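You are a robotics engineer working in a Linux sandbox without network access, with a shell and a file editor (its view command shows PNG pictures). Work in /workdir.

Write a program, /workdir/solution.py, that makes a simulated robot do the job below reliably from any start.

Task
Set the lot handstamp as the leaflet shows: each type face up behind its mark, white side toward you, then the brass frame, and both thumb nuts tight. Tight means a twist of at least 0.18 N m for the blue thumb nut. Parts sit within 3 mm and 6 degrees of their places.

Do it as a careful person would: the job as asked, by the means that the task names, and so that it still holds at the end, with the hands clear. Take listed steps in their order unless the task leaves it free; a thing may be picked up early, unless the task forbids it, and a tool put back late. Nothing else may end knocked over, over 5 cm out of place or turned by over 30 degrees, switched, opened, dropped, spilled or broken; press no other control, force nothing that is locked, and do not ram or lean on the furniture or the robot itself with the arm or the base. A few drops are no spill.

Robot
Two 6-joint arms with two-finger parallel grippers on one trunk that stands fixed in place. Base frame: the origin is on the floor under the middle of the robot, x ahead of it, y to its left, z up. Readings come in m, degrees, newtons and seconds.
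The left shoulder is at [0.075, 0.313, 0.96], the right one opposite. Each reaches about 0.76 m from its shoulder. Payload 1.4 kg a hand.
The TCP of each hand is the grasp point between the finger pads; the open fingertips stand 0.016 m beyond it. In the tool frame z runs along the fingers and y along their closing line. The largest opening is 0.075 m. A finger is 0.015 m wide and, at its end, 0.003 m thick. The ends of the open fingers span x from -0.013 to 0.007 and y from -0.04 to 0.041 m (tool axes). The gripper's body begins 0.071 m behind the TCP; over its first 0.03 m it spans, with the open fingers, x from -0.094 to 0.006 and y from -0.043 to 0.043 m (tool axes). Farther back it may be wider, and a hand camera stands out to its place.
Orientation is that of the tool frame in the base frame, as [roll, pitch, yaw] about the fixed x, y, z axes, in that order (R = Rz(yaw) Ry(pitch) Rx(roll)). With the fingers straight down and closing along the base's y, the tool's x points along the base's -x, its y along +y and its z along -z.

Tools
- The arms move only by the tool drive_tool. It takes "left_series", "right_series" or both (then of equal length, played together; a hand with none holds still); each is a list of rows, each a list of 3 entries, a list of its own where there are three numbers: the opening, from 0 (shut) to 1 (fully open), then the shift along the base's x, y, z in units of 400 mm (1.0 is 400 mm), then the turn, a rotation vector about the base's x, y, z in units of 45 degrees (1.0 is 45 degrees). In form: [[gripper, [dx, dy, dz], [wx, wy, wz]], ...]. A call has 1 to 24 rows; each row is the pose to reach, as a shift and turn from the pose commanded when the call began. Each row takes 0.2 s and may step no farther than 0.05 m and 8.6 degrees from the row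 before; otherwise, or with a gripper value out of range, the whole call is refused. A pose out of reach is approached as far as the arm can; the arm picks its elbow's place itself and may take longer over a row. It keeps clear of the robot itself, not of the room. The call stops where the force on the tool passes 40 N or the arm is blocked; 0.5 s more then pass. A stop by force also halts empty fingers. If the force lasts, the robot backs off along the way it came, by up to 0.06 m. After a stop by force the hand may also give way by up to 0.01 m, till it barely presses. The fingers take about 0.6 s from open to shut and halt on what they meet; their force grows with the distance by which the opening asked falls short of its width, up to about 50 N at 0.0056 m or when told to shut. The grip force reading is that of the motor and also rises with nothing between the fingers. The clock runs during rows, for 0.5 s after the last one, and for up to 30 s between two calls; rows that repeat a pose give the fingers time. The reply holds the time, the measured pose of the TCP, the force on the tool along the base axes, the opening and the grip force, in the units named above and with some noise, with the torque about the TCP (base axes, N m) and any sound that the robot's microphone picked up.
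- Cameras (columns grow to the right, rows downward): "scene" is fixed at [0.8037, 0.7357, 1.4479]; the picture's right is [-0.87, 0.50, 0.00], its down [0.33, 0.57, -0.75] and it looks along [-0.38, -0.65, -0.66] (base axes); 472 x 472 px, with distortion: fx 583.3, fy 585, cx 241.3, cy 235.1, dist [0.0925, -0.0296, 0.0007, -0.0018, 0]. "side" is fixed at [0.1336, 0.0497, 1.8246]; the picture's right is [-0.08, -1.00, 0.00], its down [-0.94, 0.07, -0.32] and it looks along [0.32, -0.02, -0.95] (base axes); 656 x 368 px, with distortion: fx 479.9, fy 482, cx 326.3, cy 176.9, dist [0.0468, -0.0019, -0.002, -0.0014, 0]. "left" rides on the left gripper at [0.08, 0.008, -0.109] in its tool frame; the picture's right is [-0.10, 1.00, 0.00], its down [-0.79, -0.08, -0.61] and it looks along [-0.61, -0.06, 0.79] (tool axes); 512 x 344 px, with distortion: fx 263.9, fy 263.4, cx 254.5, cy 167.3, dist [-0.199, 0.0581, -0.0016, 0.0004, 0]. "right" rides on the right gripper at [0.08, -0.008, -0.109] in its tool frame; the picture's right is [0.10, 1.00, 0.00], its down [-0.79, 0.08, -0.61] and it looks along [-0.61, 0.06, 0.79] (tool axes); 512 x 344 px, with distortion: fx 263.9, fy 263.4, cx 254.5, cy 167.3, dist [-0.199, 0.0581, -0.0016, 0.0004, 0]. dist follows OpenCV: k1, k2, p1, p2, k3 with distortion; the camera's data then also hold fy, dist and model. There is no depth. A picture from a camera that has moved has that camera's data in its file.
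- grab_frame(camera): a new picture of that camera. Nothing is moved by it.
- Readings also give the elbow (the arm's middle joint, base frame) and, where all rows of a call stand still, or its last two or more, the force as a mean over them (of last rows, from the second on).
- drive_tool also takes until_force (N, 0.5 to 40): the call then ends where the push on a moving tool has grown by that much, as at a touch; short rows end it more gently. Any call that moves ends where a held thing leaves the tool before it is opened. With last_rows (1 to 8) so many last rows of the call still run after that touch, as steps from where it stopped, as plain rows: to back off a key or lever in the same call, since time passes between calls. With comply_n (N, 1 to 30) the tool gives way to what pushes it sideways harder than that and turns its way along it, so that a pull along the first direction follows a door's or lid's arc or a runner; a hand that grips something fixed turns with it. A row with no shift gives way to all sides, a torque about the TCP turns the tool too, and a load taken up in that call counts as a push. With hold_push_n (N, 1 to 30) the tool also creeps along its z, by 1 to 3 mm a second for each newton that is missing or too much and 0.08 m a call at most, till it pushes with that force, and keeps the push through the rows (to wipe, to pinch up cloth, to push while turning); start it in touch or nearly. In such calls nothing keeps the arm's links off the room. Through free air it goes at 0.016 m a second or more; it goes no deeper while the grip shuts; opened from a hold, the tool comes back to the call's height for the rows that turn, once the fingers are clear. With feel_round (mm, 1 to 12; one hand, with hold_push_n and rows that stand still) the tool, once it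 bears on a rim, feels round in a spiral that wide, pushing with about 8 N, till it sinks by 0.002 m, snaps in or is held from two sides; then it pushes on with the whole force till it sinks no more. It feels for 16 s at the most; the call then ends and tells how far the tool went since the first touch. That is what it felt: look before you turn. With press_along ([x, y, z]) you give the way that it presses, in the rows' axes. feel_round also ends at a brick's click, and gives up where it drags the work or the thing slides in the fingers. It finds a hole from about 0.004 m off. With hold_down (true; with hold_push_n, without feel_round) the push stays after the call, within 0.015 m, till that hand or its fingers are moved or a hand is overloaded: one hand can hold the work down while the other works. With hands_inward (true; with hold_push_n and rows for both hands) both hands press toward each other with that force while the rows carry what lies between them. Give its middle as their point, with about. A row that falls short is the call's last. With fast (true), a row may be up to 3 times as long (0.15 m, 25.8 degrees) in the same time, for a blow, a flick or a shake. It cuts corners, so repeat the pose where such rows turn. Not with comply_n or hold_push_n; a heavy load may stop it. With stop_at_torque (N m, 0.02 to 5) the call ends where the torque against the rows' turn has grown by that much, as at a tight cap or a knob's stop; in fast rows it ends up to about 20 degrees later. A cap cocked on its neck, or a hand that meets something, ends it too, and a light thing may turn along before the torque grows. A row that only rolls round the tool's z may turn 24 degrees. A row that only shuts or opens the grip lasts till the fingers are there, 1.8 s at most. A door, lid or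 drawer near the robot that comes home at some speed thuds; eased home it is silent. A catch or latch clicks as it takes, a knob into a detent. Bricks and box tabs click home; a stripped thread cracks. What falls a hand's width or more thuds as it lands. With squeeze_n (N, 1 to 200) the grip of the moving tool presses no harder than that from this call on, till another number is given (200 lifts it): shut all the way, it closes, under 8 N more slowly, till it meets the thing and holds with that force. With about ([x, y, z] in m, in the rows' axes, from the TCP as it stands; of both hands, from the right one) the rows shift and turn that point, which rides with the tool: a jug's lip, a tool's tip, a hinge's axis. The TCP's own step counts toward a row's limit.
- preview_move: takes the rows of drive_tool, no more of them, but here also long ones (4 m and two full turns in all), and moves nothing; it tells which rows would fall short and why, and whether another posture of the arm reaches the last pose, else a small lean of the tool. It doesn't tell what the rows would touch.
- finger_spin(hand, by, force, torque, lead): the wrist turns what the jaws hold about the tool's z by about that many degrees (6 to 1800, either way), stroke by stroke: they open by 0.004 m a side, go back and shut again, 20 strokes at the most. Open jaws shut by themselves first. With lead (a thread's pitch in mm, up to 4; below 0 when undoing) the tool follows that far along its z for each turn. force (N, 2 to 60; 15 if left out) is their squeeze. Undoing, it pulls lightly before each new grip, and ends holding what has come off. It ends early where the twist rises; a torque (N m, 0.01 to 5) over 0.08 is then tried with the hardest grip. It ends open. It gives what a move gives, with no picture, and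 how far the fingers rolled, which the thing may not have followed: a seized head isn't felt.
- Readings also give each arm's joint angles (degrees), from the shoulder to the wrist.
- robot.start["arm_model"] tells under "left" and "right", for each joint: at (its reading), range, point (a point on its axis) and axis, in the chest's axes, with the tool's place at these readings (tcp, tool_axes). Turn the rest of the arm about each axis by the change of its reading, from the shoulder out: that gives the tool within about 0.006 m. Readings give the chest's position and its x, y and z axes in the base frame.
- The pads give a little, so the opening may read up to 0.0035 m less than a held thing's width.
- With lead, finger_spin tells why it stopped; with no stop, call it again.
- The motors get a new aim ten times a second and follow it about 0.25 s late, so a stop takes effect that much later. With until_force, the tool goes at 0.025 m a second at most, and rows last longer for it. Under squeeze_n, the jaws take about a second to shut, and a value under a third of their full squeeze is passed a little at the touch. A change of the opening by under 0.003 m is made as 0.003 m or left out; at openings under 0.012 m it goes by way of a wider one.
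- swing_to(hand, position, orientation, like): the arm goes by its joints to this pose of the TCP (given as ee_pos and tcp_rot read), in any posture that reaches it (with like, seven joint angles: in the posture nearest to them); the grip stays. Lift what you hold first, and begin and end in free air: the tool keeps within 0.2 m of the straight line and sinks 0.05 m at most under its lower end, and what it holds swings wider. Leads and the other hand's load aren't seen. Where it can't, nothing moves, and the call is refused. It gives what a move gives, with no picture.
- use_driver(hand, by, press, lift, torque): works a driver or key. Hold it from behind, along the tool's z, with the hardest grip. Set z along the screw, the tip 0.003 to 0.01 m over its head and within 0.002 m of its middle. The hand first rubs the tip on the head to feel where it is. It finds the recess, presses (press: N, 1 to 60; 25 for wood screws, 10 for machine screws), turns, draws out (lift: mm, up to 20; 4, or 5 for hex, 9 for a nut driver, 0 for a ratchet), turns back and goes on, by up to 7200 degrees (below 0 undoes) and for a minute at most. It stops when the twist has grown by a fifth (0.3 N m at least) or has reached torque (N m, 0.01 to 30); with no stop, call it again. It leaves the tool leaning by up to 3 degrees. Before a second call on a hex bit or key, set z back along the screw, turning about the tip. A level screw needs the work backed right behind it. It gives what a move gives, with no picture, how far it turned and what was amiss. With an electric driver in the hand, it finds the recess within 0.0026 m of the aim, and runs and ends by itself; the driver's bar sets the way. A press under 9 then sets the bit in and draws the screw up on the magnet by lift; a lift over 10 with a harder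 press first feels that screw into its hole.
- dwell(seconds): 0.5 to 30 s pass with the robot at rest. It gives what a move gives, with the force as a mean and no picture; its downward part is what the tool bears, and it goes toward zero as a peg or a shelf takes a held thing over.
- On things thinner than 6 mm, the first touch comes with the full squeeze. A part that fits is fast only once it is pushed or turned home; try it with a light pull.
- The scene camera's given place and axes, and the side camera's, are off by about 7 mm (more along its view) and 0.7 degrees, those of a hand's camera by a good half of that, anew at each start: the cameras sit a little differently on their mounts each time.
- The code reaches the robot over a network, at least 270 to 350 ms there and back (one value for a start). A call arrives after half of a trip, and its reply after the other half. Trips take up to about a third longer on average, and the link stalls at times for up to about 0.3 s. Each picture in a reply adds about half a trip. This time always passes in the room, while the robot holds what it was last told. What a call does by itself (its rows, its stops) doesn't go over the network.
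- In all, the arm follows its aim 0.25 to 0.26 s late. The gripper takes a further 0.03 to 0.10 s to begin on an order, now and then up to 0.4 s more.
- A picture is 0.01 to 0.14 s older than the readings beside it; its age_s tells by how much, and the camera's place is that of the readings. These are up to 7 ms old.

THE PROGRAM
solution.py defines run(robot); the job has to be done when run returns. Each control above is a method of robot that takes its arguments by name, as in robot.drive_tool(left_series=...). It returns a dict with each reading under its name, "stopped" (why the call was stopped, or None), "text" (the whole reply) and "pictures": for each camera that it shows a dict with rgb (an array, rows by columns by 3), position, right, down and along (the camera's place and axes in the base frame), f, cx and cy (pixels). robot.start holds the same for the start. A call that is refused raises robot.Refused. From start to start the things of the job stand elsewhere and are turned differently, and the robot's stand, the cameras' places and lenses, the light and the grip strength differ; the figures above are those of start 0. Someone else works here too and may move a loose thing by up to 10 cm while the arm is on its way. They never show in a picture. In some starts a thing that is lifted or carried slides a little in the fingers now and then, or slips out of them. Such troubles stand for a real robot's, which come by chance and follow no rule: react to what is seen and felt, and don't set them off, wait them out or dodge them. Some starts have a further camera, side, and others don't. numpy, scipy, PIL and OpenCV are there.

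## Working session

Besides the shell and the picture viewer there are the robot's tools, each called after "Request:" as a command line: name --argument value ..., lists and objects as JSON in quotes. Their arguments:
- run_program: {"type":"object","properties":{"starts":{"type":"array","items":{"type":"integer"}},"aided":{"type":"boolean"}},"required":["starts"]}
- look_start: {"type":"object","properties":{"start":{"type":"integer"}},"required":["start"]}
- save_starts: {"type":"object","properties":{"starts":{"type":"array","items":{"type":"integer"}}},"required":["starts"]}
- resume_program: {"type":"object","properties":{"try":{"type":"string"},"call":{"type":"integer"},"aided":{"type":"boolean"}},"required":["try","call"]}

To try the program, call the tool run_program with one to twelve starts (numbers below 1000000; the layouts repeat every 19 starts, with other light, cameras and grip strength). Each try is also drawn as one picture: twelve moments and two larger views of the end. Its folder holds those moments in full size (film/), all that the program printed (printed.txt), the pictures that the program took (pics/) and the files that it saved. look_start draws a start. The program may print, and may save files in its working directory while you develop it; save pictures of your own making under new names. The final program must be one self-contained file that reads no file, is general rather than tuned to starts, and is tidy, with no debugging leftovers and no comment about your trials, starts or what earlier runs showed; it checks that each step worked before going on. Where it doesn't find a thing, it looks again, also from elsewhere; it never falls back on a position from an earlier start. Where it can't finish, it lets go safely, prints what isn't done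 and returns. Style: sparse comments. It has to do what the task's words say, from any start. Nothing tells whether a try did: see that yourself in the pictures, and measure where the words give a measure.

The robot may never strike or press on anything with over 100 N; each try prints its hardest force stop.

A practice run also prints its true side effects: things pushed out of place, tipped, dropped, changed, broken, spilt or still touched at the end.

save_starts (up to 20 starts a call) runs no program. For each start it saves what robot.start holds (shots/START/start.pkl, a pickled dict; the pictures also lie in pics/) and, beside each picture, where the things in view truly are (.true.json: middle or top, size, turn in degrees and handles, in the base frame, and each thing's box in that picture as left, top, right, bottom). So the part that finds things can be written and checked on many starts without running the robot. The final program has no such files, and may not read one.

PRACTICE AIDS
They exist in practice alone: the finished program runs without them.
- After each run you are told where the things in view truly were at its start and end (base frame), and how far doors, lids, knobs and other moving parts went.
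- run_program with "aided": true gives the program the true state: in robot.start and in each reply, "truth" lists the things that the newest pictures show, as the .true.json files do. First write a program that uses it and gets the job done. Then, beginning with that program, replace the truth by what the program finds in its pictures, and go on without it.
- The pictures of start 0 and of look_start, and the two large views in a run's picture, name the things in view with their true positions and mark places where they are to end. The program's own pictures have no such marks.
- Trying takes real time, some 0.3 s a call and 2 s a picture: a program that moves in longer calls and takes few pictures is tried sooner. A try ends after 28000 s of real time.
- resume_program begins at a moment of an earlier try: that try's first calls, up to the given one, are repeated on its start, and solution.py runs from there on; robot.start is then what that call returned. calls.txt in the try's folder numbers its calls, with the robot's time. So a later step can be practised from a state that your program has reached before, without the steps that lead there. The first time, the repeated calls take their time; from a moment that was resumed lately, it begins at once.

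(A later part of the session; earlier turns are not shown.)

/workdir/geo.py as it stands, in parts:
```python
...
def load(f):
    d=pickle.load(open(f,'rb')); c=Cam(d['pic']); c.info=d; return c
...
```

View /workdir/tmp/v1.png

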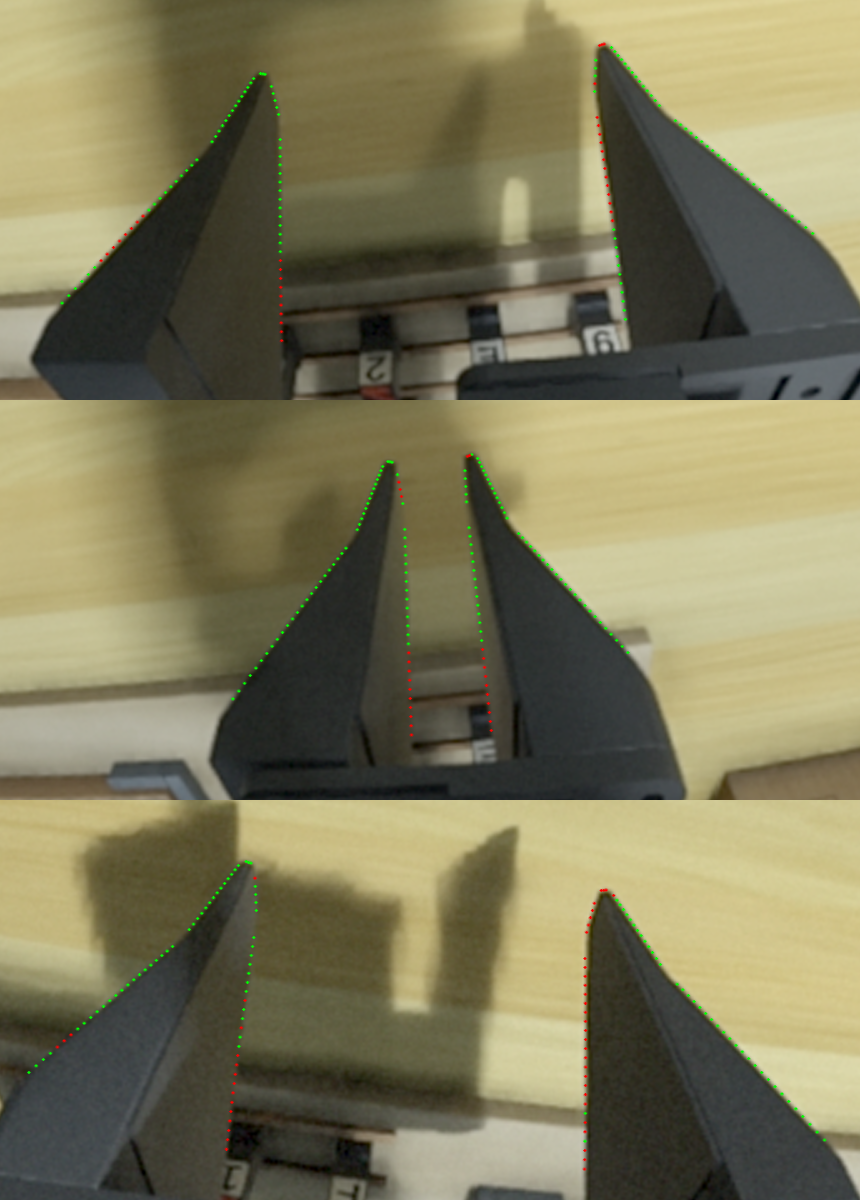

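```bash
cd /workdir; ls; cat lib0.py; cat kin.py; cat geo.py
```

```text
geo.py
kin.py
lib0.py
model0.py
pics
runs
shots
solution.py
start0
tmp
trk.py
import numpy as np, cv2, json, pickle
from scipy.spatial.transform import Rotation as Rot
def rpy(a): return Rot.from_euler('xyz',a,degrees=True).as_matrix()
def rx(a): return Rot.from_euler('x',a,degrees=True).as_matrix()
def ry(a): return Rot.from_euler('y',a,degrees=True).as_matrix()
def rz(a): return Rot.from_euler('z',a,degrees=True).as_matrix()
DOWN=rpy([180,0,180])
class X:
    def __init__(s,robot):
        s.r=robot; s.last=robot.start; s.g={'left':1.,'right':1.}; s.log=[]
    def keep(s,r,tag):
        if 'left_ee_pos' in r: s.last=r
        s.log.append((tag,{k:v for k,v in r.items() if k!='pictures'}))
        return r
    def pose(s,h): return np.array(s.last[h+'_ee_pos']),rpy(s.last[h+'_tcp_rot'])
    def snap(s,cam,name):
        r=s.r.grab_frame(camera=cam)
        p=r['pictures'][cam]
        pickle.dump({'pic':p,'cam':cam,'state':{k:v for k,v in s.last.items() if k not in('pictures',)},'truth':r.get('truth')},open(f'{name}.pkl','wb'))
        cv2.imwrite(f'{name}.png',p['rgb'][:,:,::-1])
        return p
    def swing(s,h,p,R):
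        o=Rot.from_matrix(R).as_euler('xyz',degrees=True)
        try:
            r=s.keep(s.r.swing_to(hand=h,position=list(map(float,p)),orientation=list(map(float,o))),('swing',h,list(p),R))
            print(h,np.round(p,3),o.round(),'->',r[h+'_ee_pos'],r[h+'_tcp_rot'],r[h+'_joint angles'],r['stopped'])
            return r
        except s.r.Refused as e:
            print('refused',p,o,e)
    def rel(s,h,d,w=(0,0,0),g=None,step=0.03,hold=0,**kw):
        if g is not None: s.g[h]=g
        d=np.array(d,float);w=np.array(w,float)
        n=int(max(1,np.ceil(np.linalg.norm(d)/step),np.ceil(np.linalg.norm(w)/7)))
        rows=[[s.g[h],list(d*k/n/0.4),list(w*k/n/45)] for k in list(range(1,n+1))+[n]*hold]
        return s.keep(s.r.drive_tool(**{h+'_series':rows},**kw),('rel',h,d,w,s.g[h],kw))
    def go(s,h,p,R,**kw):
        a,Ra=s.pose(h)
        r=s.rel(h,np.array(p)-a,Rot.from_matrix(R@Ra.T).as_rotvec(degrees=True),**kw)
        print(h,np.round(p,3),'->',r[h+'_ee_pos'],r[h+'_tcp_rot'],r[h+'_joint angles'],r['stopped'])
        return r
    def save(s): pickle.dump(s.log,open('log.pkl','wb'))
import numpy as np
from scipy.spatial.transform import Rotation as Rot
def rpy(a): return Rot.from_euler('xyz',a,degrees=True).as_matrix()
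class Kin:
    J=[0,1,3,4,5,6]
    def __init__(s,start,h):
        m=start['arm_model'][h]
        s.at=np.radians(m['at'])[s.J]; s.rng=np.radians(m['range'])[s.J]
        c=np.array(start['chest position'])
        s.pt=np.array(m['point'])[s.J]+c; s.ax=np.array(m['axis'])[s.J]; s.ax/=np.linalg.norm(s.ax,axis=1)[:,None]
        s.p0=np.array(m['tcp'])+c; s.R0=Rot.from_matrix(np.array(m['tool_axes']).T).as_matrix()
    def fk(s,q,jac=False):
        R=np.eye(3);t=np.zeros(3);P=[];A=[]
        for i in range(6):
            P.append(R@s.pt[i]+t);A.append(R@s.ax[i])
            r=Rot.from_rotvec(s.ax[i]*(q[i]-s.at[i])).as_matrix()
            t=t+R@(s.pt[i]-r@s.pt[i]);R=R@r
        p=R@s.p0+t;Rt=R@s.R0
        if not jac: return p,Rt
        P=np.array(P);A=np.array(A)
        return p,Rt,np.vstack([np.cross(A,p-P).T,A.T])
    def ik(s,p,R,q=None):
        q=s.at.copy() if q is None else q.copy()
        for _ in range(60):
            a,Ra,J=s.fk(q,True)
            e=np.r_[p-a,0.2*Rot.from_matrix(R@Ra.T).as_rotvec()]
            if np.linalg.norm(e)<1e-6: break
            J[3:]*=0.2
            d=np.linalg.solve(J.T@J+1e-5*np.eye(6),J.T@e)
            d*=min(1,0.3/np.abs(d).max())
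            q=np.clip(q+d,s.rng[:,0],s.rng[:,1])
        return q,np.linalg.norm(e)
import numpy as np, cv2, pickle
from scipy.spatial.transform import Rotation as Rot
def rpy(a): return Rot.from_euler('xyz',a,degrees=True).as_matrix()
class Cam:
    def __init__(s,p):
        s.rgb=p['rgb']; s.t=np.array(p['position'],float)
        s.R=Rot.from_matrix(np.array([p['right'],p['down'],p['along']]).T).as_matrix()
        s.f=np.array([p['f'],p.get('fy',p['f'])]); s.c=np.array([p['cx'],p['cy']]); s.d=np.array(p.get('dist',[0]*5),float)
    def pix(s,Pc):
        z=np.maximum(Pc[...,2],1e-3);x=Pc[...,0]/z;y=Pc[...,1]/z
        k1,k2,p1,p2,k3=s.d;r=x*x+y*y
        g=1+r*(k1+r*(k2+r*k3))
        return np.stack([x*g+2*p1*x*y+p2*(r+2*x*x),y*g+p1*(r+2*y*y)+2*p2*x*y],-1)*s.f+s.c
    def proj(s,P): return s.pix((np.asarray(P,float)-s.t)@s.R)
    def ray(s,uv):
        K=np.array([[s.f[0],0,s.c[0]],[0,s.f[1],s.c[1]],[0,0,1]])
        n=cv2.undistortPointsIter(np.array(uv,float).reshape(-1,1,2),K,s.d,None,None,(3,30,1e-9)).reshape(-1,2)
        return np.c_[n,np.ones(len(n))]@s.R.T
    def onz(s,uv,z):
        r=s.ray(uv); return s.t+r*((z-s.t[2])/r[:,2])[:,None]
def load(f):
    d=pickle.load(open(f,'rb')); c=Cam(d['pic']); c.info=d; return c
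def box(x0,x1,y0,y1,z0,z1):
    V=np.array([[x,y,z] for x in(x0,x1) for y in(y0,y1) for z in(z0,z1)])
    return [(V[i],V[j]) for i in range(8) for j in range(i) if bin(i^j).count('1')==1]
def draw(c,segs,sc=3,col=(0,255,0),im=None,gamma=1):
    if im is None:
        im=cv2.resize((255*(c.rgb[:,:,::-1]/255.)**gamma).astype(np.uint8),None,fx=sc,fy=sc,interpolation=cv2.INTER_CUBIC)
    for a,b in segs:
        P=np.linspace(a,b,24);Pc=(P-c.t)@c.R
        ok=(Pc[:,2]>0.02)&(np.hypot(Pc[:,0],Pc[:,1])<1.6*Pc[:,2])
        u=(c.proj(P)+.5)*sc-.5
        for i in range(23):
            if ok[i] and ok[i+1]: cv2.line(im,tuple((u[i]*16).astype(int)),tuple((u[i+1]*16).astype(int)),col,1,cv2.LINE_AA,4)
    return im
def zoom(c,u0,v0,w,h,sc=8,gamma=0.7,im=None):
    a=(255*(c.rgb[v0:v0+h,u0:u0+w,::-1]/255.)**gamma).astype(np.uint8)
    a=cv2.resize(a,None,fx=sc,fy=sc,interpolation=cv2.INTER_CUBIC)
    for u in range((u0+9)//10*10,u0+w,10):
        x=int((u-u0+.5)*sc);cv2.line(a,(x,0),(x,8),(0,255,255));cv2.putText(a,str(u),(x-12,20),0,.4,(0,255,255))
        for v in range((v0+9)//10*10,v0+h,10): cv2.circle(a,(x,int((v-v0+.5)*sc)),1,(0,255,255),-1)
    for v in range((v0+9)//10*10,v0+h,10):
        y=int((v-v0+.5)*sc);cv2.putText(a,str(v),(0,y+4),0,.4,(0,255,255))
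    return a
def ortho(c,x0,x1,y0,y1,z,res=0.0004,gamma=.7,grid=.01):
    X,Y=np.meshgrid(np.arange(x1,x0,-res),np.arange(y1,y0,-res),indexing='ij')
    u=c.proj(np.stack([X,Y,X*0+z],-1)).astype(np.float32)
    im=cv2.remap((255*(c.rgb[:,:,::-1]/255.)**gamma).astype(np.uint8),u[...,0],u[...,1],cv2.INTER_CUBIC)
    if grid:
      for x in np.arange(np.ceil(x0/grid),x1/grid)*grid:
        r=int(round((x1-x)/res)); cv2.putText(im,'%d'%round(x*1000),(0,r+4),0,.35,(0,255,255))
        for y in np.arange(np.ceil(y0/grid),y1/grid)*grid:
            q=int(round((y1-y)/res)); cv2.circle(im,(q,r),1,(0,255,255),-1)
      for y in np.arange(np.ceil(y0/grid/2),y1/grid/2)*grid*2: cv2.putText(im,'%d'%round(y*1000),(int((y1-y)/res)-10,10),0,.35,(0,255,255))
    return im
def posed(n,R='runs/005_start10/',f='tmp/poses.pkl'):
    c=load(R+n+'.pkl'); c.t,c.R,c.mask=pickle.load(open(f,'rb'))[n]; return c
```

```bash
cd /workdir; cat trk.py; cat model0.py; cat tmp/f2.py; cat tmp/mm.py; cat solution.py
```

```text
import numpy as np, cv2
from scipy.spatial.transform import Rotation as Rot
MAT=dict(table=(200,175,100),board=(175,167,142),type=(40,42,47),label=(200,200,195),alu=(150,155,162),wood=(135,100,72),rail=(160,128,95),
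 cradle=(68,76,86),paper=(200,202,198),brass=(140,108,22),nut=(35,70,160),strip=(225,225,222),grey=(85,92,100),finger=(55,55,55),skirt=(125,120,95),edge=(135,120,85),dark=(25,27,30),rail2=(115,88,62),brass2=(125,85,12),wood2=(115,84,55))
SIDE=dict(alu='skirt',board='edge',cradle='dark',type='dark',rail='rail2',brass='brass2',wood='wood2')
MATS=list(MAT); LOGC=np.log(np.array(list(MAT.values()),float))
U=np.array([[x,y,z] for x in(-1,1) for y in(-1,1) for z in(-1,1)],float)
EDG=np.array([(i,j) for i in range(8) for j in range(i) if bin(i^j).count('1')==1])
class Boxes:
    def __init__(s,L):
        s.C=np.array([b[0] for b in L],float);s.H=np.array([b[1] for b in L],float);s.R=np.array([b[2] for b in L],float)
        s.m=np.array([MATS.index(b[3]) for b in L]);s.tag=np.array([b[4] for b in L]);s.ms=np.array([MATS.index(SIDE.get(b[3],b[3])) for b in L])
    def pt(s,i,u): return s.C[i]+np.einsum('nij,nj->ni',s.R[i],s.H[i]*u)
    def cast(s,o,D):
        ol=np.einsum('mji,mj->mi',s.R,o-s.C).astype(np.float32)
        d=(D.astype(np.float32)@s.R.transpose(1,0,2).reshape(3,-1).astype(np.float32)).reshape(len(D),-1,3)
        inv=1/np.where(np.abs(d)<1e-9,1e-9,d);h=np.abs(inv)*s.H.astype(np.float32);m=-ol*inv
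        lo=m-h;hi=m+h
        a=np.maximum(np.maximum(lo[...,0],lo[...,1]),lo[...,2]);b=np.minimum(np.minimum(hi[...,0],hi[...,1]),hi[...,2])
        a=np.where((a<=b)&(a>0),a,np.inf);i=a.argmin(1);n=np.arange(len(D))
        return a[n,i],i,lo[n,i].argmax(1)
def B(x0,x1,y0,y1,z0,z1,mat,tag,R=np.eye(3),t=np.zeros(3)):
    return (R@np.array([x0+x1,y0+y1,z0+z1])/2+t,np.abs([x1-x0,y1-y0,z1-z0])/2,R,mat,tag)
def samples(c,S,step=3.,side=1.3,skip=()):
    M=len(S.C);bi=np.repeat(np.arange(M),12);ua=np.tile(U[EDG[:,0]],(M,1));ub=np.tile(U[EDG[:,1]],(M,1))
    a=S.pt(bi,ua);b=S.pt(bi,ub);L=np.linalg.norm(b-a,axis=1)
    k=np.clip(((c.t-a)*(b-a)).sum(1)/np.maximum(L*L,1e-12),0,1);dist=np.linalg.norm(a+(b-a)*k[:,None]-c.t,axis=1)
    n=np.minimum((L/dist*c.f[0]/step).astype(int),120);n[np.isin(S.tag[bi],skip)]=0
    e=np.repeat(np.arange(len(n)),n);f=(np.arange(len(e))-np.repeat(np.cumsum(n)-n,n)+.5)/n[e]
    i=bi[e];u=ua[e]+(ub[e]-ua[e])*f[:,None];P=S.pt(i,u);T=((b-a)/np.maximum(L,1e-9)[:,None])[e]
    Pc=(P-c.t)@c.R;uv=c.pix(Pc);h,w=c.rgb.shape[:2]
    ok=(Pc[:,2]>.03)&(np.hypot(Pc[:,0],Pc[:,1])<1.5*Pc[:,2])&(uv[:,0]>4)&(uv[:,0]<w-5)&(uv[:,1]>4)&(uv[:,1]<h-5)
    if c.mask is not None: ok[ok]=c.mask[uv[ok,1].round().astype(int),uv[ok,0].round().astype(int)]==0
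    i,u,P,T,uv=i[ok],u[ok],P[ok],T[ok],uv[ok]
    D=P-c.t;r=np.linalg.norm(D,axis=1);D/=r[:,None]
    ok=S.cast(c.t,D)[0]>r-.0004
    i,u,P,T,uv,D,r=i[ok],u[ok],P[ok],T[ok],uv[ok],D[ok],r[ok]
    N=np.cross(D,T);N/=np.linalg.norm(N,axis=1)[:,None]+1e-9
    tt=c.proj(P+T*1e-4)-uv;nn=np.c_[-tt[:,1],tt[:,0]];nn/=np.linalg.norm(nn,axis=1)[:,None]+1e-12
    nn*=np.sign(((c.proj(P+N*1e-4)-uv)*nn).sum(1))[:,None]
    col=[];ids=[]
    for k in(-side,-.15,.15,side):
        t,j,ax=S.cast(c.t,D+N*k/c.f[0]);m=np.where(ax==2,S.m[j],S.ms[j])
        col.append(LOGC[m]);ids.append(np.where(np.isfinite(t),m,-1))
    ids=np.array(ids)
    ok=(ids[0]==ids[1])&(ids[2]==ids[3])&(ids[0]!=ids[3])&(ids.min(0)>=0)&(np.linalg.norm((col[3]-col[0])@W.T,axis=1)>.45)
    return dict(i=i[ok],u=u[ok],P=P[ok],uv=uv[ok],n=nn[ok],e=(col[3]-col[0])[ok],m=ids[[0,3]].T[ok])
W=np.array([[1/3,1/3,1/3],[2.5,0,-2.5],[-2,4,-2]])
def search(c,s,rng):
    if not hasattr(c,'fl'): c.fl=cv2.GaussianBlur(c.rgb.astype(np.float32),(0,0),.5)
    k=np.arange(-rng-2,rng+2.01,.5);n=s['n'];t=np.c_[n[:,1],-n[:,0]];pr=0
    for o in(-1,0,1):
        g=(s['uv'][:,None]+o*t[:,None]+k[None,:,None]*n[:,None]).astype(np.float32)
        pr=pr+cv2.remap(c.fl,g[...,0],g[...,1],cv2.INTER_CUBIC,borderMode=cv2.BORDER_REPLICATE)/3
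    lg=np.log(np.maximum(pr,0)+8);d=(lg[:,6:]-lg[:,:-6])@W.T;e=s['e']@W.T
    metal=np.isin(s['m'],[MATS.index('alu')]).any(1)&~np.isin(s['m'],[MATS.index('type')]).any(1)
    mag=np.linalg.norm(d,axis=2);cos=(d*e[:,None]).sum(2)/(mag*np.linalg.norm(e,axis=1)[:,None]+1e-9)
    cos2=(d[...,1:]*e[:,None,1:]).sum(2)/(np.linalg.norm(d[...,1:],axis=2)*np.linalg.norm(e[:,1:],axis=1)[:,None]+1e-9)
    good=(mag>.12)&((cos>.4)|(metal[:,None]&(cos2>.6)))
    gr=np.linalg.norm(pr[:,4:-2]-pr[:,2:-4],axis=2)
    pk=(gr[:,1:-1]>=gr[:,:-2])&(gr[:,1:-1]>gr[:,2:])&good[:,1:-1]&(gr[:,1:-1]>4)
    off=k[4:-4]+.25*(gr[:,2:]-gr[:,:-2])/np.maximum(2*gr[:,1:-1]-gr[:,2:]-gr[:,:-2],1e-6)
    sc=np.where(pk,np.minimum(gr[:,1:-1]/gr.max(1,keepdims=True).clip(1e-6),.6)*np.exp(-.5*(off/rng*1.3)**2),0)
    j=sc.argmax(1);a=np.arange(len(j))
    return off[a,j],sc[a,j]>0,gr[a,j+1],pr[a,j+4+3].mean(1)-pr[a,j+4-3].mean(1)
from trk import *
G0=dict(bx0=-75.5,by=328,wx=25,wy=112.5,wz=16,px=23.5,py=110.3,pz=24.4,sx=12,sy=57,fx=12,fz=7,tx=8,ty=7,tz=33,lw=6.1,l0=17.5,l1=32,
 r0=13.5,r1=18.5,rz=3,ry0=159,ry1=319,cx1=34,cx0=26,cy0=113.5,cy1=121.5,cz=10,cy2=83,lx=67,la=15,ly0=-92,ly1=328,
 Fx=20,Fy=110.5,Fwx=8.5,Fwy=57,ux0=85,ux1=145,uy=78,uw=6,mx0=-22.8,mx1=-12.2,my=57,st=94,sr=2.3,sz=43.5,Fz=20)
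TY=[(-45,y) for y in(173,217,261,305,-173,-217,-261,-305)]+[(17,y) for y in(173,217,261,305)]
def model(G):
    g=type('G',(),{k:v/1000 for k,v in G.items()});L=[B(-.2,.5,-.37,.8,-.05,-.012,'table','table'),B(g.bx0,.207,-g.by,g.by,-.012,0,'board','board')]
    L+=[B(-g.wx,g.wx,-g.wy,g.wy,0,g.wz,'wood','block'),B(g.mx0,g.mx1,-g.my,g.my,g.pz,g.pz+.0002,'strip','block')]
    for s in(-1,1):
        L+=[B(s*g.sx,s*g.px,-g.py,g.py,g.wz,g.pz,'alu','block'),B(-g.sx,g.sx,s*g.sy,s*g.py,g.wz,g.pz,'alu','block'),B(-g.sr,g.sr,s*g.st-g.sr,s*g.st+g.sr,g.pz,g.sz,'grey','stud')]
        L+=[B(s*(g.sx-2e-5),s*g.sx,-g.sy,g.sy,g.wz,g.pz,'wood','block'),B(-g.sx,g.sx,s*(g.sy-2e-5),s*g.sy,g.wz,g.pz,'wood','block')]
        L+=[B(-g.cx1,g.cx1,s*g.cy0,s*g.cy1,0,g.cz,'cradle','board')]+[B(k*g.cx0,k*g.cx1,s*g.cy2,s*g.cy0,0,g.cz,'cradle','board') for k in(-1,1)]
        L+=[B(x+s*g.r0,x+s*g.r1,k*g.ry0,k*g.ry1,0,g.rz,'rail','board') for x,k in((-.045,1),(.017,1),(-.045,-1))]
        L+=[B(.115+s*g.Fwx,.115+s*g.Fx,-.213-g.Fy,-.213+g.Fy,.012,g.Fz,'brass','frame'),B(.115-g.Fwx,.115+g.Fwx,-.213+s*g.Fwy,-.213+s*g.Fy,.012,g.Fz,'brass','frame'),
            B(g.ux0,g.ux1,-.213+s*g.uy-g.uw,-.213+s*g.uy+g.uw,0,.012,'rail','board')]
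    L+=[B(0,.003,g.ly0,g.ly1,0,.297,'paper','board',Rot.from_euler('y',G['la'],degrees=True).as_matrix(),np.array([g.lx,0,0.002])),B(g.lx+.005,.2,g.ly0,g.ly1,0,.004,'grey','stud'),B(g.lx-.001,g.lx+.004,g.ly0,g.ly1,0,.0007,'dark','stud')]
    for x,y in TY:
        t=np.array([x,y,0])/1000
        L+=[B(-g.fx,g.fx,-g.ty,g.ty,0,g.fz,'type','type',t=t),B(-g.tx,g.tx,-g.ty,g.ty,g.fz,g.tz,'type','type',t=t),B(-g.tx-.0002,-g.tx,-g.lw,g.lw,g.l0,g.l1,'label','type',t=t)]
    return Boxes(L)
import sys;sys.path.insert(0,'.')
from geo import *
from trk import *
np.set_printoptions(precision=2,suppress=True,linewidth=150)
def totool(c,s,h):
    R=rpy(s[h+'_tcp_rot']);c.h=h;c.open=s[h+'_opening'];c.m=1 if h=='left' else -1
    c.t=np.array([.0798,.0078*c.m,-.1094]);c.R=Rot.from_matrix(np.array([[-.0988*c.m,.9951,0],[-.7874,-.0784*c.m,-.6114],[-.6084,-.0602*c.m,.7913]]).T).as_matrix();c.t0=c.t.copy();c.R0=c.R.copy();return c
groups=[]
for h in('left','right'):
    g=[]
    for k in(10,8,6,4,2):
        c=load(f'runs/006_start10/{h}_g%02d.pkl'%k);g.append(totool(c,c.info['state'],h))
    groups.append(g)
    for i in range(19):
        if i==10: continue
        s=pickle.load(open(f'shots/{i}/start.pkl','rb'));groups.append([totool(Cam(s['pictures'][h]),s,h)])
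# polyline per finger: (x, out, z) mm
V=np.array([[[6,24,-54],[6,7,-12],[6,2.5,16],[6,0,16],[-6,0,16],[-42,0,-30]],[[6,21,-50],[6,7,-12],[6,2.5,16],[6,0,16],[-6,0,16],[-42,0,-30]]],float)
def pts(c,V):
    P=[];T=[]
    for f,sg in enumerate((-c.m,c.m)):
        W_=V[f]/1000*[1,sg,1]+[0,sg*c.open/2,0]
        for k,n in enumerate((24,14,3,5,24)):
            t=np.linspace(.08,.92,n)[:,None] if n>5 else np.linspace(.3,.7,n)[:,None] if n==3 else np.linspace(.25,.85,n)[:,None]
            P.append(W_[k]+(W_[k+1]-W_[k])*t);T.append(np.tile((W_[k+1]-W_[k])*-sg,(n,1)))
    return np.vstack(P),np.vstack(T)
def meas(c,V,rng):
    P,T=pts(c,V);uv=c.proj(P);tt=c.proj(P+T*1e-3)-uv;n=np.c_[tt[:,1],-tt[:,0]];n/=np.linalg.norm(n,axis=1)[:,None]
    s=dict(uv=uv,n=n,e=np.tile([1,.95,.7],(len(P),1)),m=np.zeros((len(P),2),int)-1);off,ok,gr,df=search(c,s,rng)
    Pc=(P-c.t)@c.R;g=np.stack([((c.pix(Pc+1e-6*c.R[k])-uv)*n).sum(1)/1e-6 for k in range(3)],1)
    return P,uv,off,ok&(uv[:,1]<250),gr,g,np.c_[-g,-np.cross(P-c.t,g)]
rs=np.random.default_rng(0)
for g in groups:
    best=None
    for tr in range(25):
        d=rs.normal(0,.003,3)
        for c in g[:1]:
            c.t=c.t0+d
            for rng in(8,5,3):
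                P,uv,off,ok,gr,gg,J=meas(c,V,rng);w=ok/(1+(off/(rng*.3))**2)*np.minimum(gr/25,1);J=J[:,:3]
                c.t=c.t+np.linalg.solve(J.T@(J*w[:,None])+np.eye(3)/.004**2,J.T@(w*off))
            sc=(w*np.minimum(gr,50)).sum()
            if best is None or sc>best[0]: best=(sc,c.t)
    for c in g: c.t=best[1].copy()
N=len(groups);V0=V.copy()
for it,rng in enumerate([4,4,3,3,3,2,2,2,2,2]):
    H=np.zeros((6*N+36,)*2);b=np.zeros(len(H))
    for gi,g in enumerate(groups):
        for c in g:
            P,uv,off,ok,gr,gg,J=meas(c,V,rng);c.uv=uv;c.good=ok&(abs(off)<.6)
            Jg=np.stack([((pts(c,V+.01*np.eye(36)[k].reshape(V.shape))[0]-P)*gg).sum(1)/.01 for k in range(36)],1)
            J=np.c_[J,Jg];w=ok/(1+(off/(rng*.25))**2)*np.minimum(gr/25,1)/.3**2/2
            ix=np.r_[6*gi:6*gi+6,6*N:len(H)];H[np.ix_(ix,ix)]+=J.T@(J*w[:,None]);b[ix]+=J.T@(w*off)
        pw=np.array([1/.003**2]*3+[1/.005**2]*3);ix=np.arange(6*gi,6*gi+6);H[ix,ix]+=pw;b[ix]-=pw*np.r_[c.t-c.t0,Rot.from_matrix(c.R@c.R0.T).as_rotvec()]
    ix=np.arange(6*N,len(H));H[ix,ix]+=1/2**2;b[ix]-=(V-V0).ravel()/2**2
    d=np.linalg.solve(H,b)
    for gi,g in enumerate(groups):
        for c in g: c.t=c.t+d[6*gi:6*gi+3];c.R=Rot.from_rotvec(d[6*gi+3:6*gi+6]).as_matrix()@c.R
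    V=V+d[6*N:].reshape(V.shape)
print(V)
A=np.array([np.r_[(g[0].t-g[0].t0)*1000,Rot.from_matrix(g[0].R@g[0].R0.T).as_rotvec(degrees=True),g[0].good.mean()] for g in groups]);print(A[[0,1,2,3,19,20,21,22]]);print(A[:19].mean(0),A[19:].mean(0),A.std(0),np.sort(A[:,6]))
np.save('tmp/V.npy',V);pickle.dump({g[0].h:(g[0].t,g[0].R) for g in(groups[0],groups[19])},open('tmp/mount10.pkl','wb'))
ims=[]
for c in(groups[0][0],groups[0][4],groups[19][0]):
    im=draw(c,[],2.5,gamma=.6)
    for u,k in zip(c.uv,c.good): cv2.circle(im,tuple((((u+.5)*2.5-.5)*16).astype(int)),14,(0,255,0) if k else (0,0,255),-1,cv2.LINE_AA,4)
    ims.append(im[280:680,220:1080])
cv2.imwrite('tmp/v1.png',np.vstack(ims))
import sys,cv2,numpy as np
# mm.py out cols scale rot files...
out,cols,sc,rot=sys.argv[1],int(sys.argv[2]),float(sys.argv[3]),int(sys.argv[4])
ims=[]
for f in sys.argv[5:]:
    im=cv2.imread(f)
    if rot: im=im[::-1,::-1]
    im=cv2.resize(im,None,fx=sc,fy=sc,interpolation=cv2.INTER_CUBIC)
    cv2.putText(im,f.split('/')[-1],(5,18),0,0.55,(0,255,255),1)
    ims.append(im)
H=max(i.shape[0] for i in ims);W=max(i.shape[1] for i in ims)
rows=(len(ims)+cols-1)//cols
M=np.zeros((H*rows,W*cols,3),np.uint8)
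for j,im in enumerate(ims): M[(j//cols)*H:(j//cols)*H+im.shape[0],(j%cols)*W:(j%cols)*W+im.shape[1]]=im
cv2.imwrite(out,M)
import numpy as np, cv2, json, pickle
from scipy.spatial.transform import Rotation as Rot
def rpy(a): return Rot.from_euler('xyz',a,degrees=True).as_matrix()
def rx(a): return Rot.from_euler('x',a,degrees=True).as_matrix()
def ry(a): return Rot.from_euler('y',a,degrees=True).as_matrix()
def rz(a): return Rot.from_euler('z',a,degrees=True).as_matrix()
DOWN=rpy([180,0,180])
class X:
    def __init__(s,robot):
        s.r=robot; s.last=robot.start; s.g={'left':1.,'right':1.}; s.log=[]
    def keep(s,r,tag):
        if 'left_ee_pos' in r: s.last=r
        s.log.append((tag,{k:v for k,v in r.items() if k!='pictures'}))
        return r
    def pose(s,h): return np.array(s.last[h+'_ee_pos']),rpy(s.last[h+'_tcp_rot'])
    def snap(s,cam,name):
        r=s.r.grab_frame(camera=cam)
        p=r['pictures'][cam]
        pickle.dump({'pic':p,'cam':cam,'state':{k:v for k,v in s.last.items() if k not in('pictures',)},'truth':r.get('truth')},open(f'{name}.pkl','wb'))
        cv2.imwrite(f'{name}.png',p['rgb'][:,:,::-1])
        return p
    def swing(s,h,p,R):
        o=Rot.from_matrix(R).as_euler('xyz',degrees=True)
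        try:
            r=s.keep(s.r.swing_to(hand=h,position=list(map(float,p)),orientation=list(map(float,o))),('swing',h,list(p),R))
            print(h,np.round(p,3),o.round(),'->',r[h+'_ee_pos'],r[h+'_tcp_rot'],r[h+'_joint angles'],r['stopped'])
            return r
        except s.r.Refused as e:
            print('refused',p,o,e)
    def rel(s,h,d,w=(0,0,0),g=None,step=0.03,hold=0,**kw):
        if g is not None: s.g[h]=g
        d=np.array(d,float);w=np.array(w,float)
        n=int(max(1,np.ceil(np.linalg.norm(d)/step),np.ceil(np.linalg.norm(w)/7)))
        rows=[[s.g[h],list(d*k/n/0.4),list(w*k/n/45)] for k in list(range(1,n+1))+[n]*hold]
        return s.keep(s.r.drive_tool(**{h+'_series':rows},**kw),('rel',h,d,w,s.g[h],kw))
    def go(s,h,p,R,**kw):
        a,Ra=s.pose(h)
        r=s.rel(h,np.array(p)-a,Rot.from_matrix(R@Ra.T).as_rotvec(degrees=True),**kw)
        print(h,np.round(p,3),'->',r[h+'_ee_pos'],r[h+'_tcp_rot'],r[h+'_joint angles'],r['stopped'])
        return r
    def save(s): pickle.dump(s.log,open('log.pkl','wb'))
import numpy as np
from scipy.spatial.transform import Rotation as Rot
def rpy(a): return Rot.from_euler('xyz',a,degrees=True).as_matrix()
class Kin:
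    J=[0,1,3,4,5,6]
    def __init__(s,start,h):
        m=start['arm_model'][h]
        s.at=np.radians(m['at'])[s.J]; s.rng=np.radians(m['range'])[s.J]
        c=np.array(start['chest position'])
        s.pt=np.array(m['point'])[s.J]+c; s.ax=np.array(m['axis'])[s.J]; s.ax/=np.linalg.norm(s.ax,axis=1)[:,None]
        s.p0=np.array(m['tcp'])+c; s.R0=Rot.from_matrix(np.array(m['tool_axes']).T).as_matrix()
    def fk(s,q,jac=False):
        R=np.eye(3);t=np.zeros(3);P=[];A=[]
        for i in range(6):
            P.append(R@s.pt[i]+t);A.append(R@s.ax[i])
            r=Rot.from_rotvec(s.ax[i]*(q[i]-s.at[i])).as_matrix()
            t=t+R@(s.pt[i]-r@s.pt[i]);R=R@r
        p=R@s.p0+t;Rt=R@s.R0
        if not jac: return p,Rt
        P=np.array(P);A=np.array(A)
        return p,Rt,np.vstack([np.cross(A,p-P).T,A.T])
    def ik(s,p,R,q=None):
        q=s.at.copy() if q is None else q.copy()
        for _ in range(60):
            a,Ra,J=s.fk(q,True)
            e=np.r_[p-a,0.2*Rot.from_matrix(R@Ra.T).as_rotvec()]
            if np.linalg.norm(e)<1e-6: break
            J[3:]*=0.2
            d=np.linalg.solve(J.T@J+1e-5*np.eye(6),J.T@e)
            d*=min(1,0.3/np.abs(d).max())
            q=np.clip(q+d,s.rng[:,0],s.rng[:,1])
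        return q,np.linalg.norm(e)
def run(robot):
    x=X(robot)
    def T(yaw,tilt=0,side=0): return rx(side)@ry(-tilt)@rz(yaw)@DOWN
    for h,y in(('left',0.25),('right',-0.15)):
        x.swing(h,[0.30,y,0.78],T(0,-12) if 0 else T(0,0))
        x.go(h,[0.24,y,0.78],T(0,0))
        for g in(1,.8,.6,.4,.2,0):
            r=x.rel(h,[0,0,0],g=g,hold=3);print(r[h+'_opening'],r[h+'_finger_force']);x.snap(h,'%s_g%02d'%(h,g*10))
        x.rel(h,[0.05,0,0.12],g=1)
    x.go('right',[0.33,-0.09,0.90],T(90,0,20))
    for i,(p,R) in enumerate([([0.33,0.02,0.82],T(0)),([0.33,0.04,0.82],T(60)),([0.33,0.08,0.82],T(-80))]):
        x.go('left',np.array(p)+[0,.05,0],R);x.go('left',p,R);x.snap('right','s%d'%i);x.snap('scene','t%d'%i)
    x.go('left',[0.3,0.3,0.9],T(0))
    rng=np.random.default_rng(0)
    for h,p,R in(('left',[0.40,0.10,0.83],T(0,20)),('right',[0.46,-0.2,0.83],T(-90,0,10))):
        x.go(h,p,R)
        K=Kin(robot.start,h);q=K.ik(np.array(p),R)[0];pc,Rc=K.fk(q);q0=q.copy();D=[]
        for k in range(60):
            q=q0+np.radians(rng.uniform(-1,1,6)*(2.0 if k%3==0 else 0)) if k%3==0 else q+np.radians(rng.uniform(-.5,.5,6))
            p1,R1=K.fk(q);r=x.rel(h,p1-pc,Rot.from_matrix(R1@Rc.T).as_rotvec(degrees=True));pc,Rc=p1,R1
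            m=K.ik(*x.pose(h),q)[0]
            r=x.keep(robot.dwell(seconds=1.0),'dwell') if k%5==0 else r
            D.append(np.degrees([q,m,K.ik(*x.pose(h),q)[0]]))
            if k%2==0: x.snap(h,'%s_m%02d'%(h,k))
        np.save(h+'_play.npy',np.array(D))
        x.go(h,[0.3,0.3 if h=='left' else -.3,0.9],T(0))
    x.save()
```

View /workdir/start0/pics/000_scene.png

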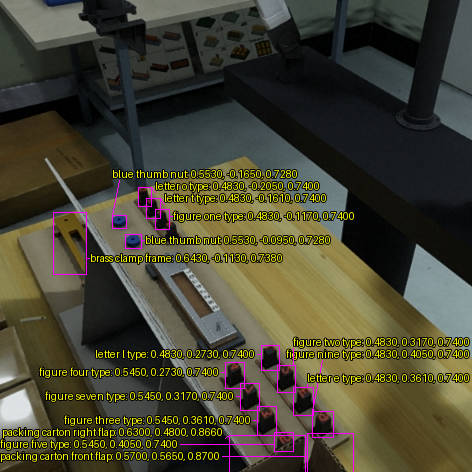

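```bash
cd /workdir; python tmp/mm.py tmp/m1.png 3 1.2 1 runs/005_start10/l0[0-5].png runs/005_start10/r0[0-5].png; python - <<'E'
import pickle,json
s=pickle.load(open('shots/10/start.pkl','rb'))
print({k:v for k,v in s.items() if k not in('pictures','arm_model')})
print(json.dumps(s['arm_model']))
print(open('shots/10/pics/000_scene.true.json').read()[:3000])
E
```

```text
{'stopped': None, 'text': 'clock: 0.0\nleft_ee_pos: [0.3609, 0.1608, 0.9455]\nleft_tcp_rot: [-179.8, 0.3, 179.9]\nleft_contact_force: [-0.3, 0.5, -0.4]\nleft_wrist_torque: [-0.03, -0.01, 0.01]\nleft_opening: 0.0751\nleft_finger_force: 0.1\nleft_joint angles: [22.0, 22.0, 0.0, 86.0, 71.6, 89.9, 21.8]\nleft_elbow: [0.1701, 0.2558, 1.2049]\nright_ee_pos: [0.3114, -0.1162, 0.9456]\nright_tcp_rot: [179.4, 0.0, -179.7]\nright_contact_force: [0.5, -0.9, 0.2]\nright_wrist_torque: [0.03, 0.01, -0.03]\nright_opening: 0.0751\nright_finger_force: 0.0\nright_joint angles: [31.7, 16.8, 0.0, 93.1, 69.8, 89.5, 31.4]\nright_elbow: [0.1418, -0.2491, 1.213]\nchest position: [-0.0002, -0.0001, 0.9597]\nchest axes: [[1.0, -0.0002, 0.0], [0.0002, 1.0, 0.0], [0.0, 0.0, 1.0]]', 'clock': 0.0, 'left_ee_pos': [0.3609, 0.1608, 0.9455], 'left_tcp_rot': [-179.8, 0.3, 179.9], 'left_contact_force': [-0.3, 0.5, -0.4], 'left_wrist_torque': [-0.03, -0.01, 0.01], 'left_opening': 0.0751, 'left_finger_force': 0.1, 'left_joint angles': [22.0, 22.0, 0.0, 86.0, 71.6, 89.9, 21.8], 'left_elbow': [0.1701, 0.2558, 1.2049], 'right_ee_pos': [0.3114, -0.1162, 0.9456], 'right_tcp_rot': [179.4, 0.0, -179.7], 'right_contact_force': [0.5, -0.9, 0.2], 'right_wrist_torque': [0.03, 0.01, -0.03], 'right_opening': 0.0751, 'right_finger_force': 0.0, 'right_joint angles': [31.7, 16.8, 0.0, 93.1, 69.8, 89.5, 31.4], 'right_elbow': [0.1418, -0.2491, 1.213], 'chest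 position': [-0.0002, -0.0001, 0.9597], 'chest axes': [[1.0, -0.0002, 0.0], [0.0002, 1.0, 0.0], [0.0, 0.0, 1.0]]}
{"left": {"at": [21.96, 21.99, 0.0, 86.0, 71.61, 89.91, 21.83], "range": [[-148.0, 173.0], [-88.0, 118.0], [0.0, 0.0], [2.0, 175.0], [-88.0, 88.0], [2.0, 178.0], [-118.0, 118.0]], "point": [[0.06, 0.3, -0.0409], [0.0785, 0.2925, 0.0], [0.0785, 0.2925, 0.0], [0.1702, 0.2555, 0.2448], [0.4035, 0.1615, 0.2262], [0.4407, 0.1465, 0.1525], [0.4042, 0.1612, 0.1169]], "axis": [[0.0, 0.0, -1.0], [0.3739, 0.9275, 0.0], [0.0, 0.0, 0.0], [0.3739, 0.9275, 0.0], [0.3739, 0.9275, 0.0], [0.9274, -0.3739, 0.007], [-0.0059, 0.0041, 1.0]], "slides": [false, false, false, false, false, false, false], "tcp": [0.361, 0.1607, -0.0144], "tool_axes": [[-1.0, 0.0022, -0.0059], [0.0022, 1.0, -0.0041], [0.0059, -0.0041, -1.0]]}, "right": {"at": [31.69, 16.76, 0.0, 93.15, 69.77, 89.53, 31.36], "range": [[-148.0, 173.0], [-88.0, 118.0], [0.0, 0.0], [2.0, 175.0], [-88.0, 88.0], [2.0, 178.0], [-118.0, 118.0]], "point": [[0.06, -0.3, -0.0409], [0.077, -0.2895, 0.0], [0.077, -0.2895, 0.0], [0.1418, -0.2495, 0.2528], [0.3552, -0.1177, 0.2258], [0.3892, -0.0968, 0.152], [0.3556, -0.1172, 0.1165]], "axis": [[0.0, 0.0, 1.0], [-0.5254, 0.8509, 0.0], [0.0, 0.0, 0.0], [-0.5254, 0.8509, 0.0], [-0.5254, 0.8509, 0.0], [-0.8509, -0.5253, -0.0056], [0.0005, 0.0099, -1.0]], "slides": [false, false, false, false, false, false, false], "tcp": [0.3116, -0.1161, -0.0145], "tool_axes": [[-1.0, -0.0059, -0.0006], [-0.0059, 0.9999, 0.0099], [0.0005, 0.0099, -1.0]]}}
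{"time_s": 0.0, "things": [{"name": "figure nine type", "centre": [0.383, 0.305, 0.74], "size": [0.014, 0.024, 0.036], "yaw": -90.0, "tilt": 0, "foot_top_z": [0.722, 0.758], "box": [122, 397, 143, 427]}, {"name": "figure two type", "centre": [0.383, 0.217, 0.74], "size": [0.014, 0.024, 0.036], "yaw": -90.0, "tilt": 0, "foot_top_z": [0.722, 0.758], "box": [157, 352, 176, 379]}, {"name": "letter l type", "centre": [0.383, 0.173, 0.74], "size": [0.014, 0.024, 0.036], "yaw": -90.0, "tilt": 0, "foot_top_z": [0.722, 0.757], "box": [172, 333, 190, 357]}, {"name": "figure three type", "centre": [0.445, 0.261, 0.74], "size": [0.014, 0.024, 0.036], "yaw": -90.0, "tilt": 0, "foot_top_z": [0.722, 0.758], "box": [103, 360, 124, 388]}, {"name": "figure seven type", "centre": [0.445, 0.217, 0.74], "size": [0.014, 0.024, 0.036], "yaw": -90.0, "tilt": 0, "foot_top_z": [0.722, 0.757], "box": [121, 339, 141, 365]}, {"name": "figure four type", "centre": [0.445, 0.173, 0.74], "size": [0.014, 0.024, 0.036], "yaw": -90.0, "tilt": 0, "foot_top_z": [0.722, 0.757], "box": [138, 320, 156, 345]}, {"name": "letter t type", "centre": [0.383, -0.261, 0.74], "size": [0.014, 0.024, 0.036], "yaw": -90.0, "tilt": 0, "foot_top_z": [0.722, 0.757], "box": [277, 198, 288, 216]}, {"name": "letter o type", "centre": [0.383, -0.305, 0.74], "size": [0.014, 0.024, 0.036], "yaw": -90.0, "tilt": 0, "foot_top_z": [0.722, 0.758], "box": [284, 188, 295, 206]}, {"name": "brass clamp frame", "centre": [0.543, -0.213, 0.738], "size": [0.221, 0.04, 0.008], "yaw": -90.0, "tilt": 0, "foot_top_z": [0.734, 0.742], "box": [190, 176, 235, 225]}, {"name": "blue thumb nut", "centre": [0.448, -0.176, 0.728], "size": [0.027, 0.027, 0.013], "yaw": 29.0, "tilt": 0, "foot_top_z": [0.722, 0.735], "box": [231, 218, 245, 229]}, {"name":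 "blue thumb nut", "centre": [0.453, -0.265, 0.728], "size": [0.027, 0.027, 0.013], "yaw": -90.0, "tilt": 0, "foot_top_z": [0.722, 0.735], "box": [246, 197, 259, 208]}, {"name": "letter f type", "centre": [0.383, -0.173, 0.74], "size": [0.014, 0.024, 0.036], "yaw": -90.0, "tilt": 0, "foot_top_z": [0.722, 0.757], "box": [260, 218, 273, 238]}, {"name": "stamp leaflet", "centre": [0.56, 0.118, 0.867], "size": [0.42, 0.136, 0.29], "yaw": -90.0, "tilt": 0, "foot_top_z": [0.722, 1.012], "box": [-4, 112, 199, 407]}, {"name": "letter e type", "centre": [0.383, 0.261, 0.74], "size": [0.014, 0.024, 0.036], "yaw": -90.0, "tilt": 0, "foot_top_z": [0.722, 0.757], "box": [140, 374, 161, 401]}, {"name": "figure one type", "centre": [0.383, -0.217, 0.74], "size": [0.014, 0.024, 0.036], "yaw": -90.0, "tilt": 0, "foot_top_z": [0.722, 0.757], "box": [269, 208, 281, 227]}, {"name": "figure five type", "centre": [0.445, 0.305, 0.74], "size": [0.014, 0.024, 0.036], "yaw": -90.0, "tilt": 0, "foot_top_z": [0.722, 0.758], "box": [83, 383, 105, 411]}]}
```

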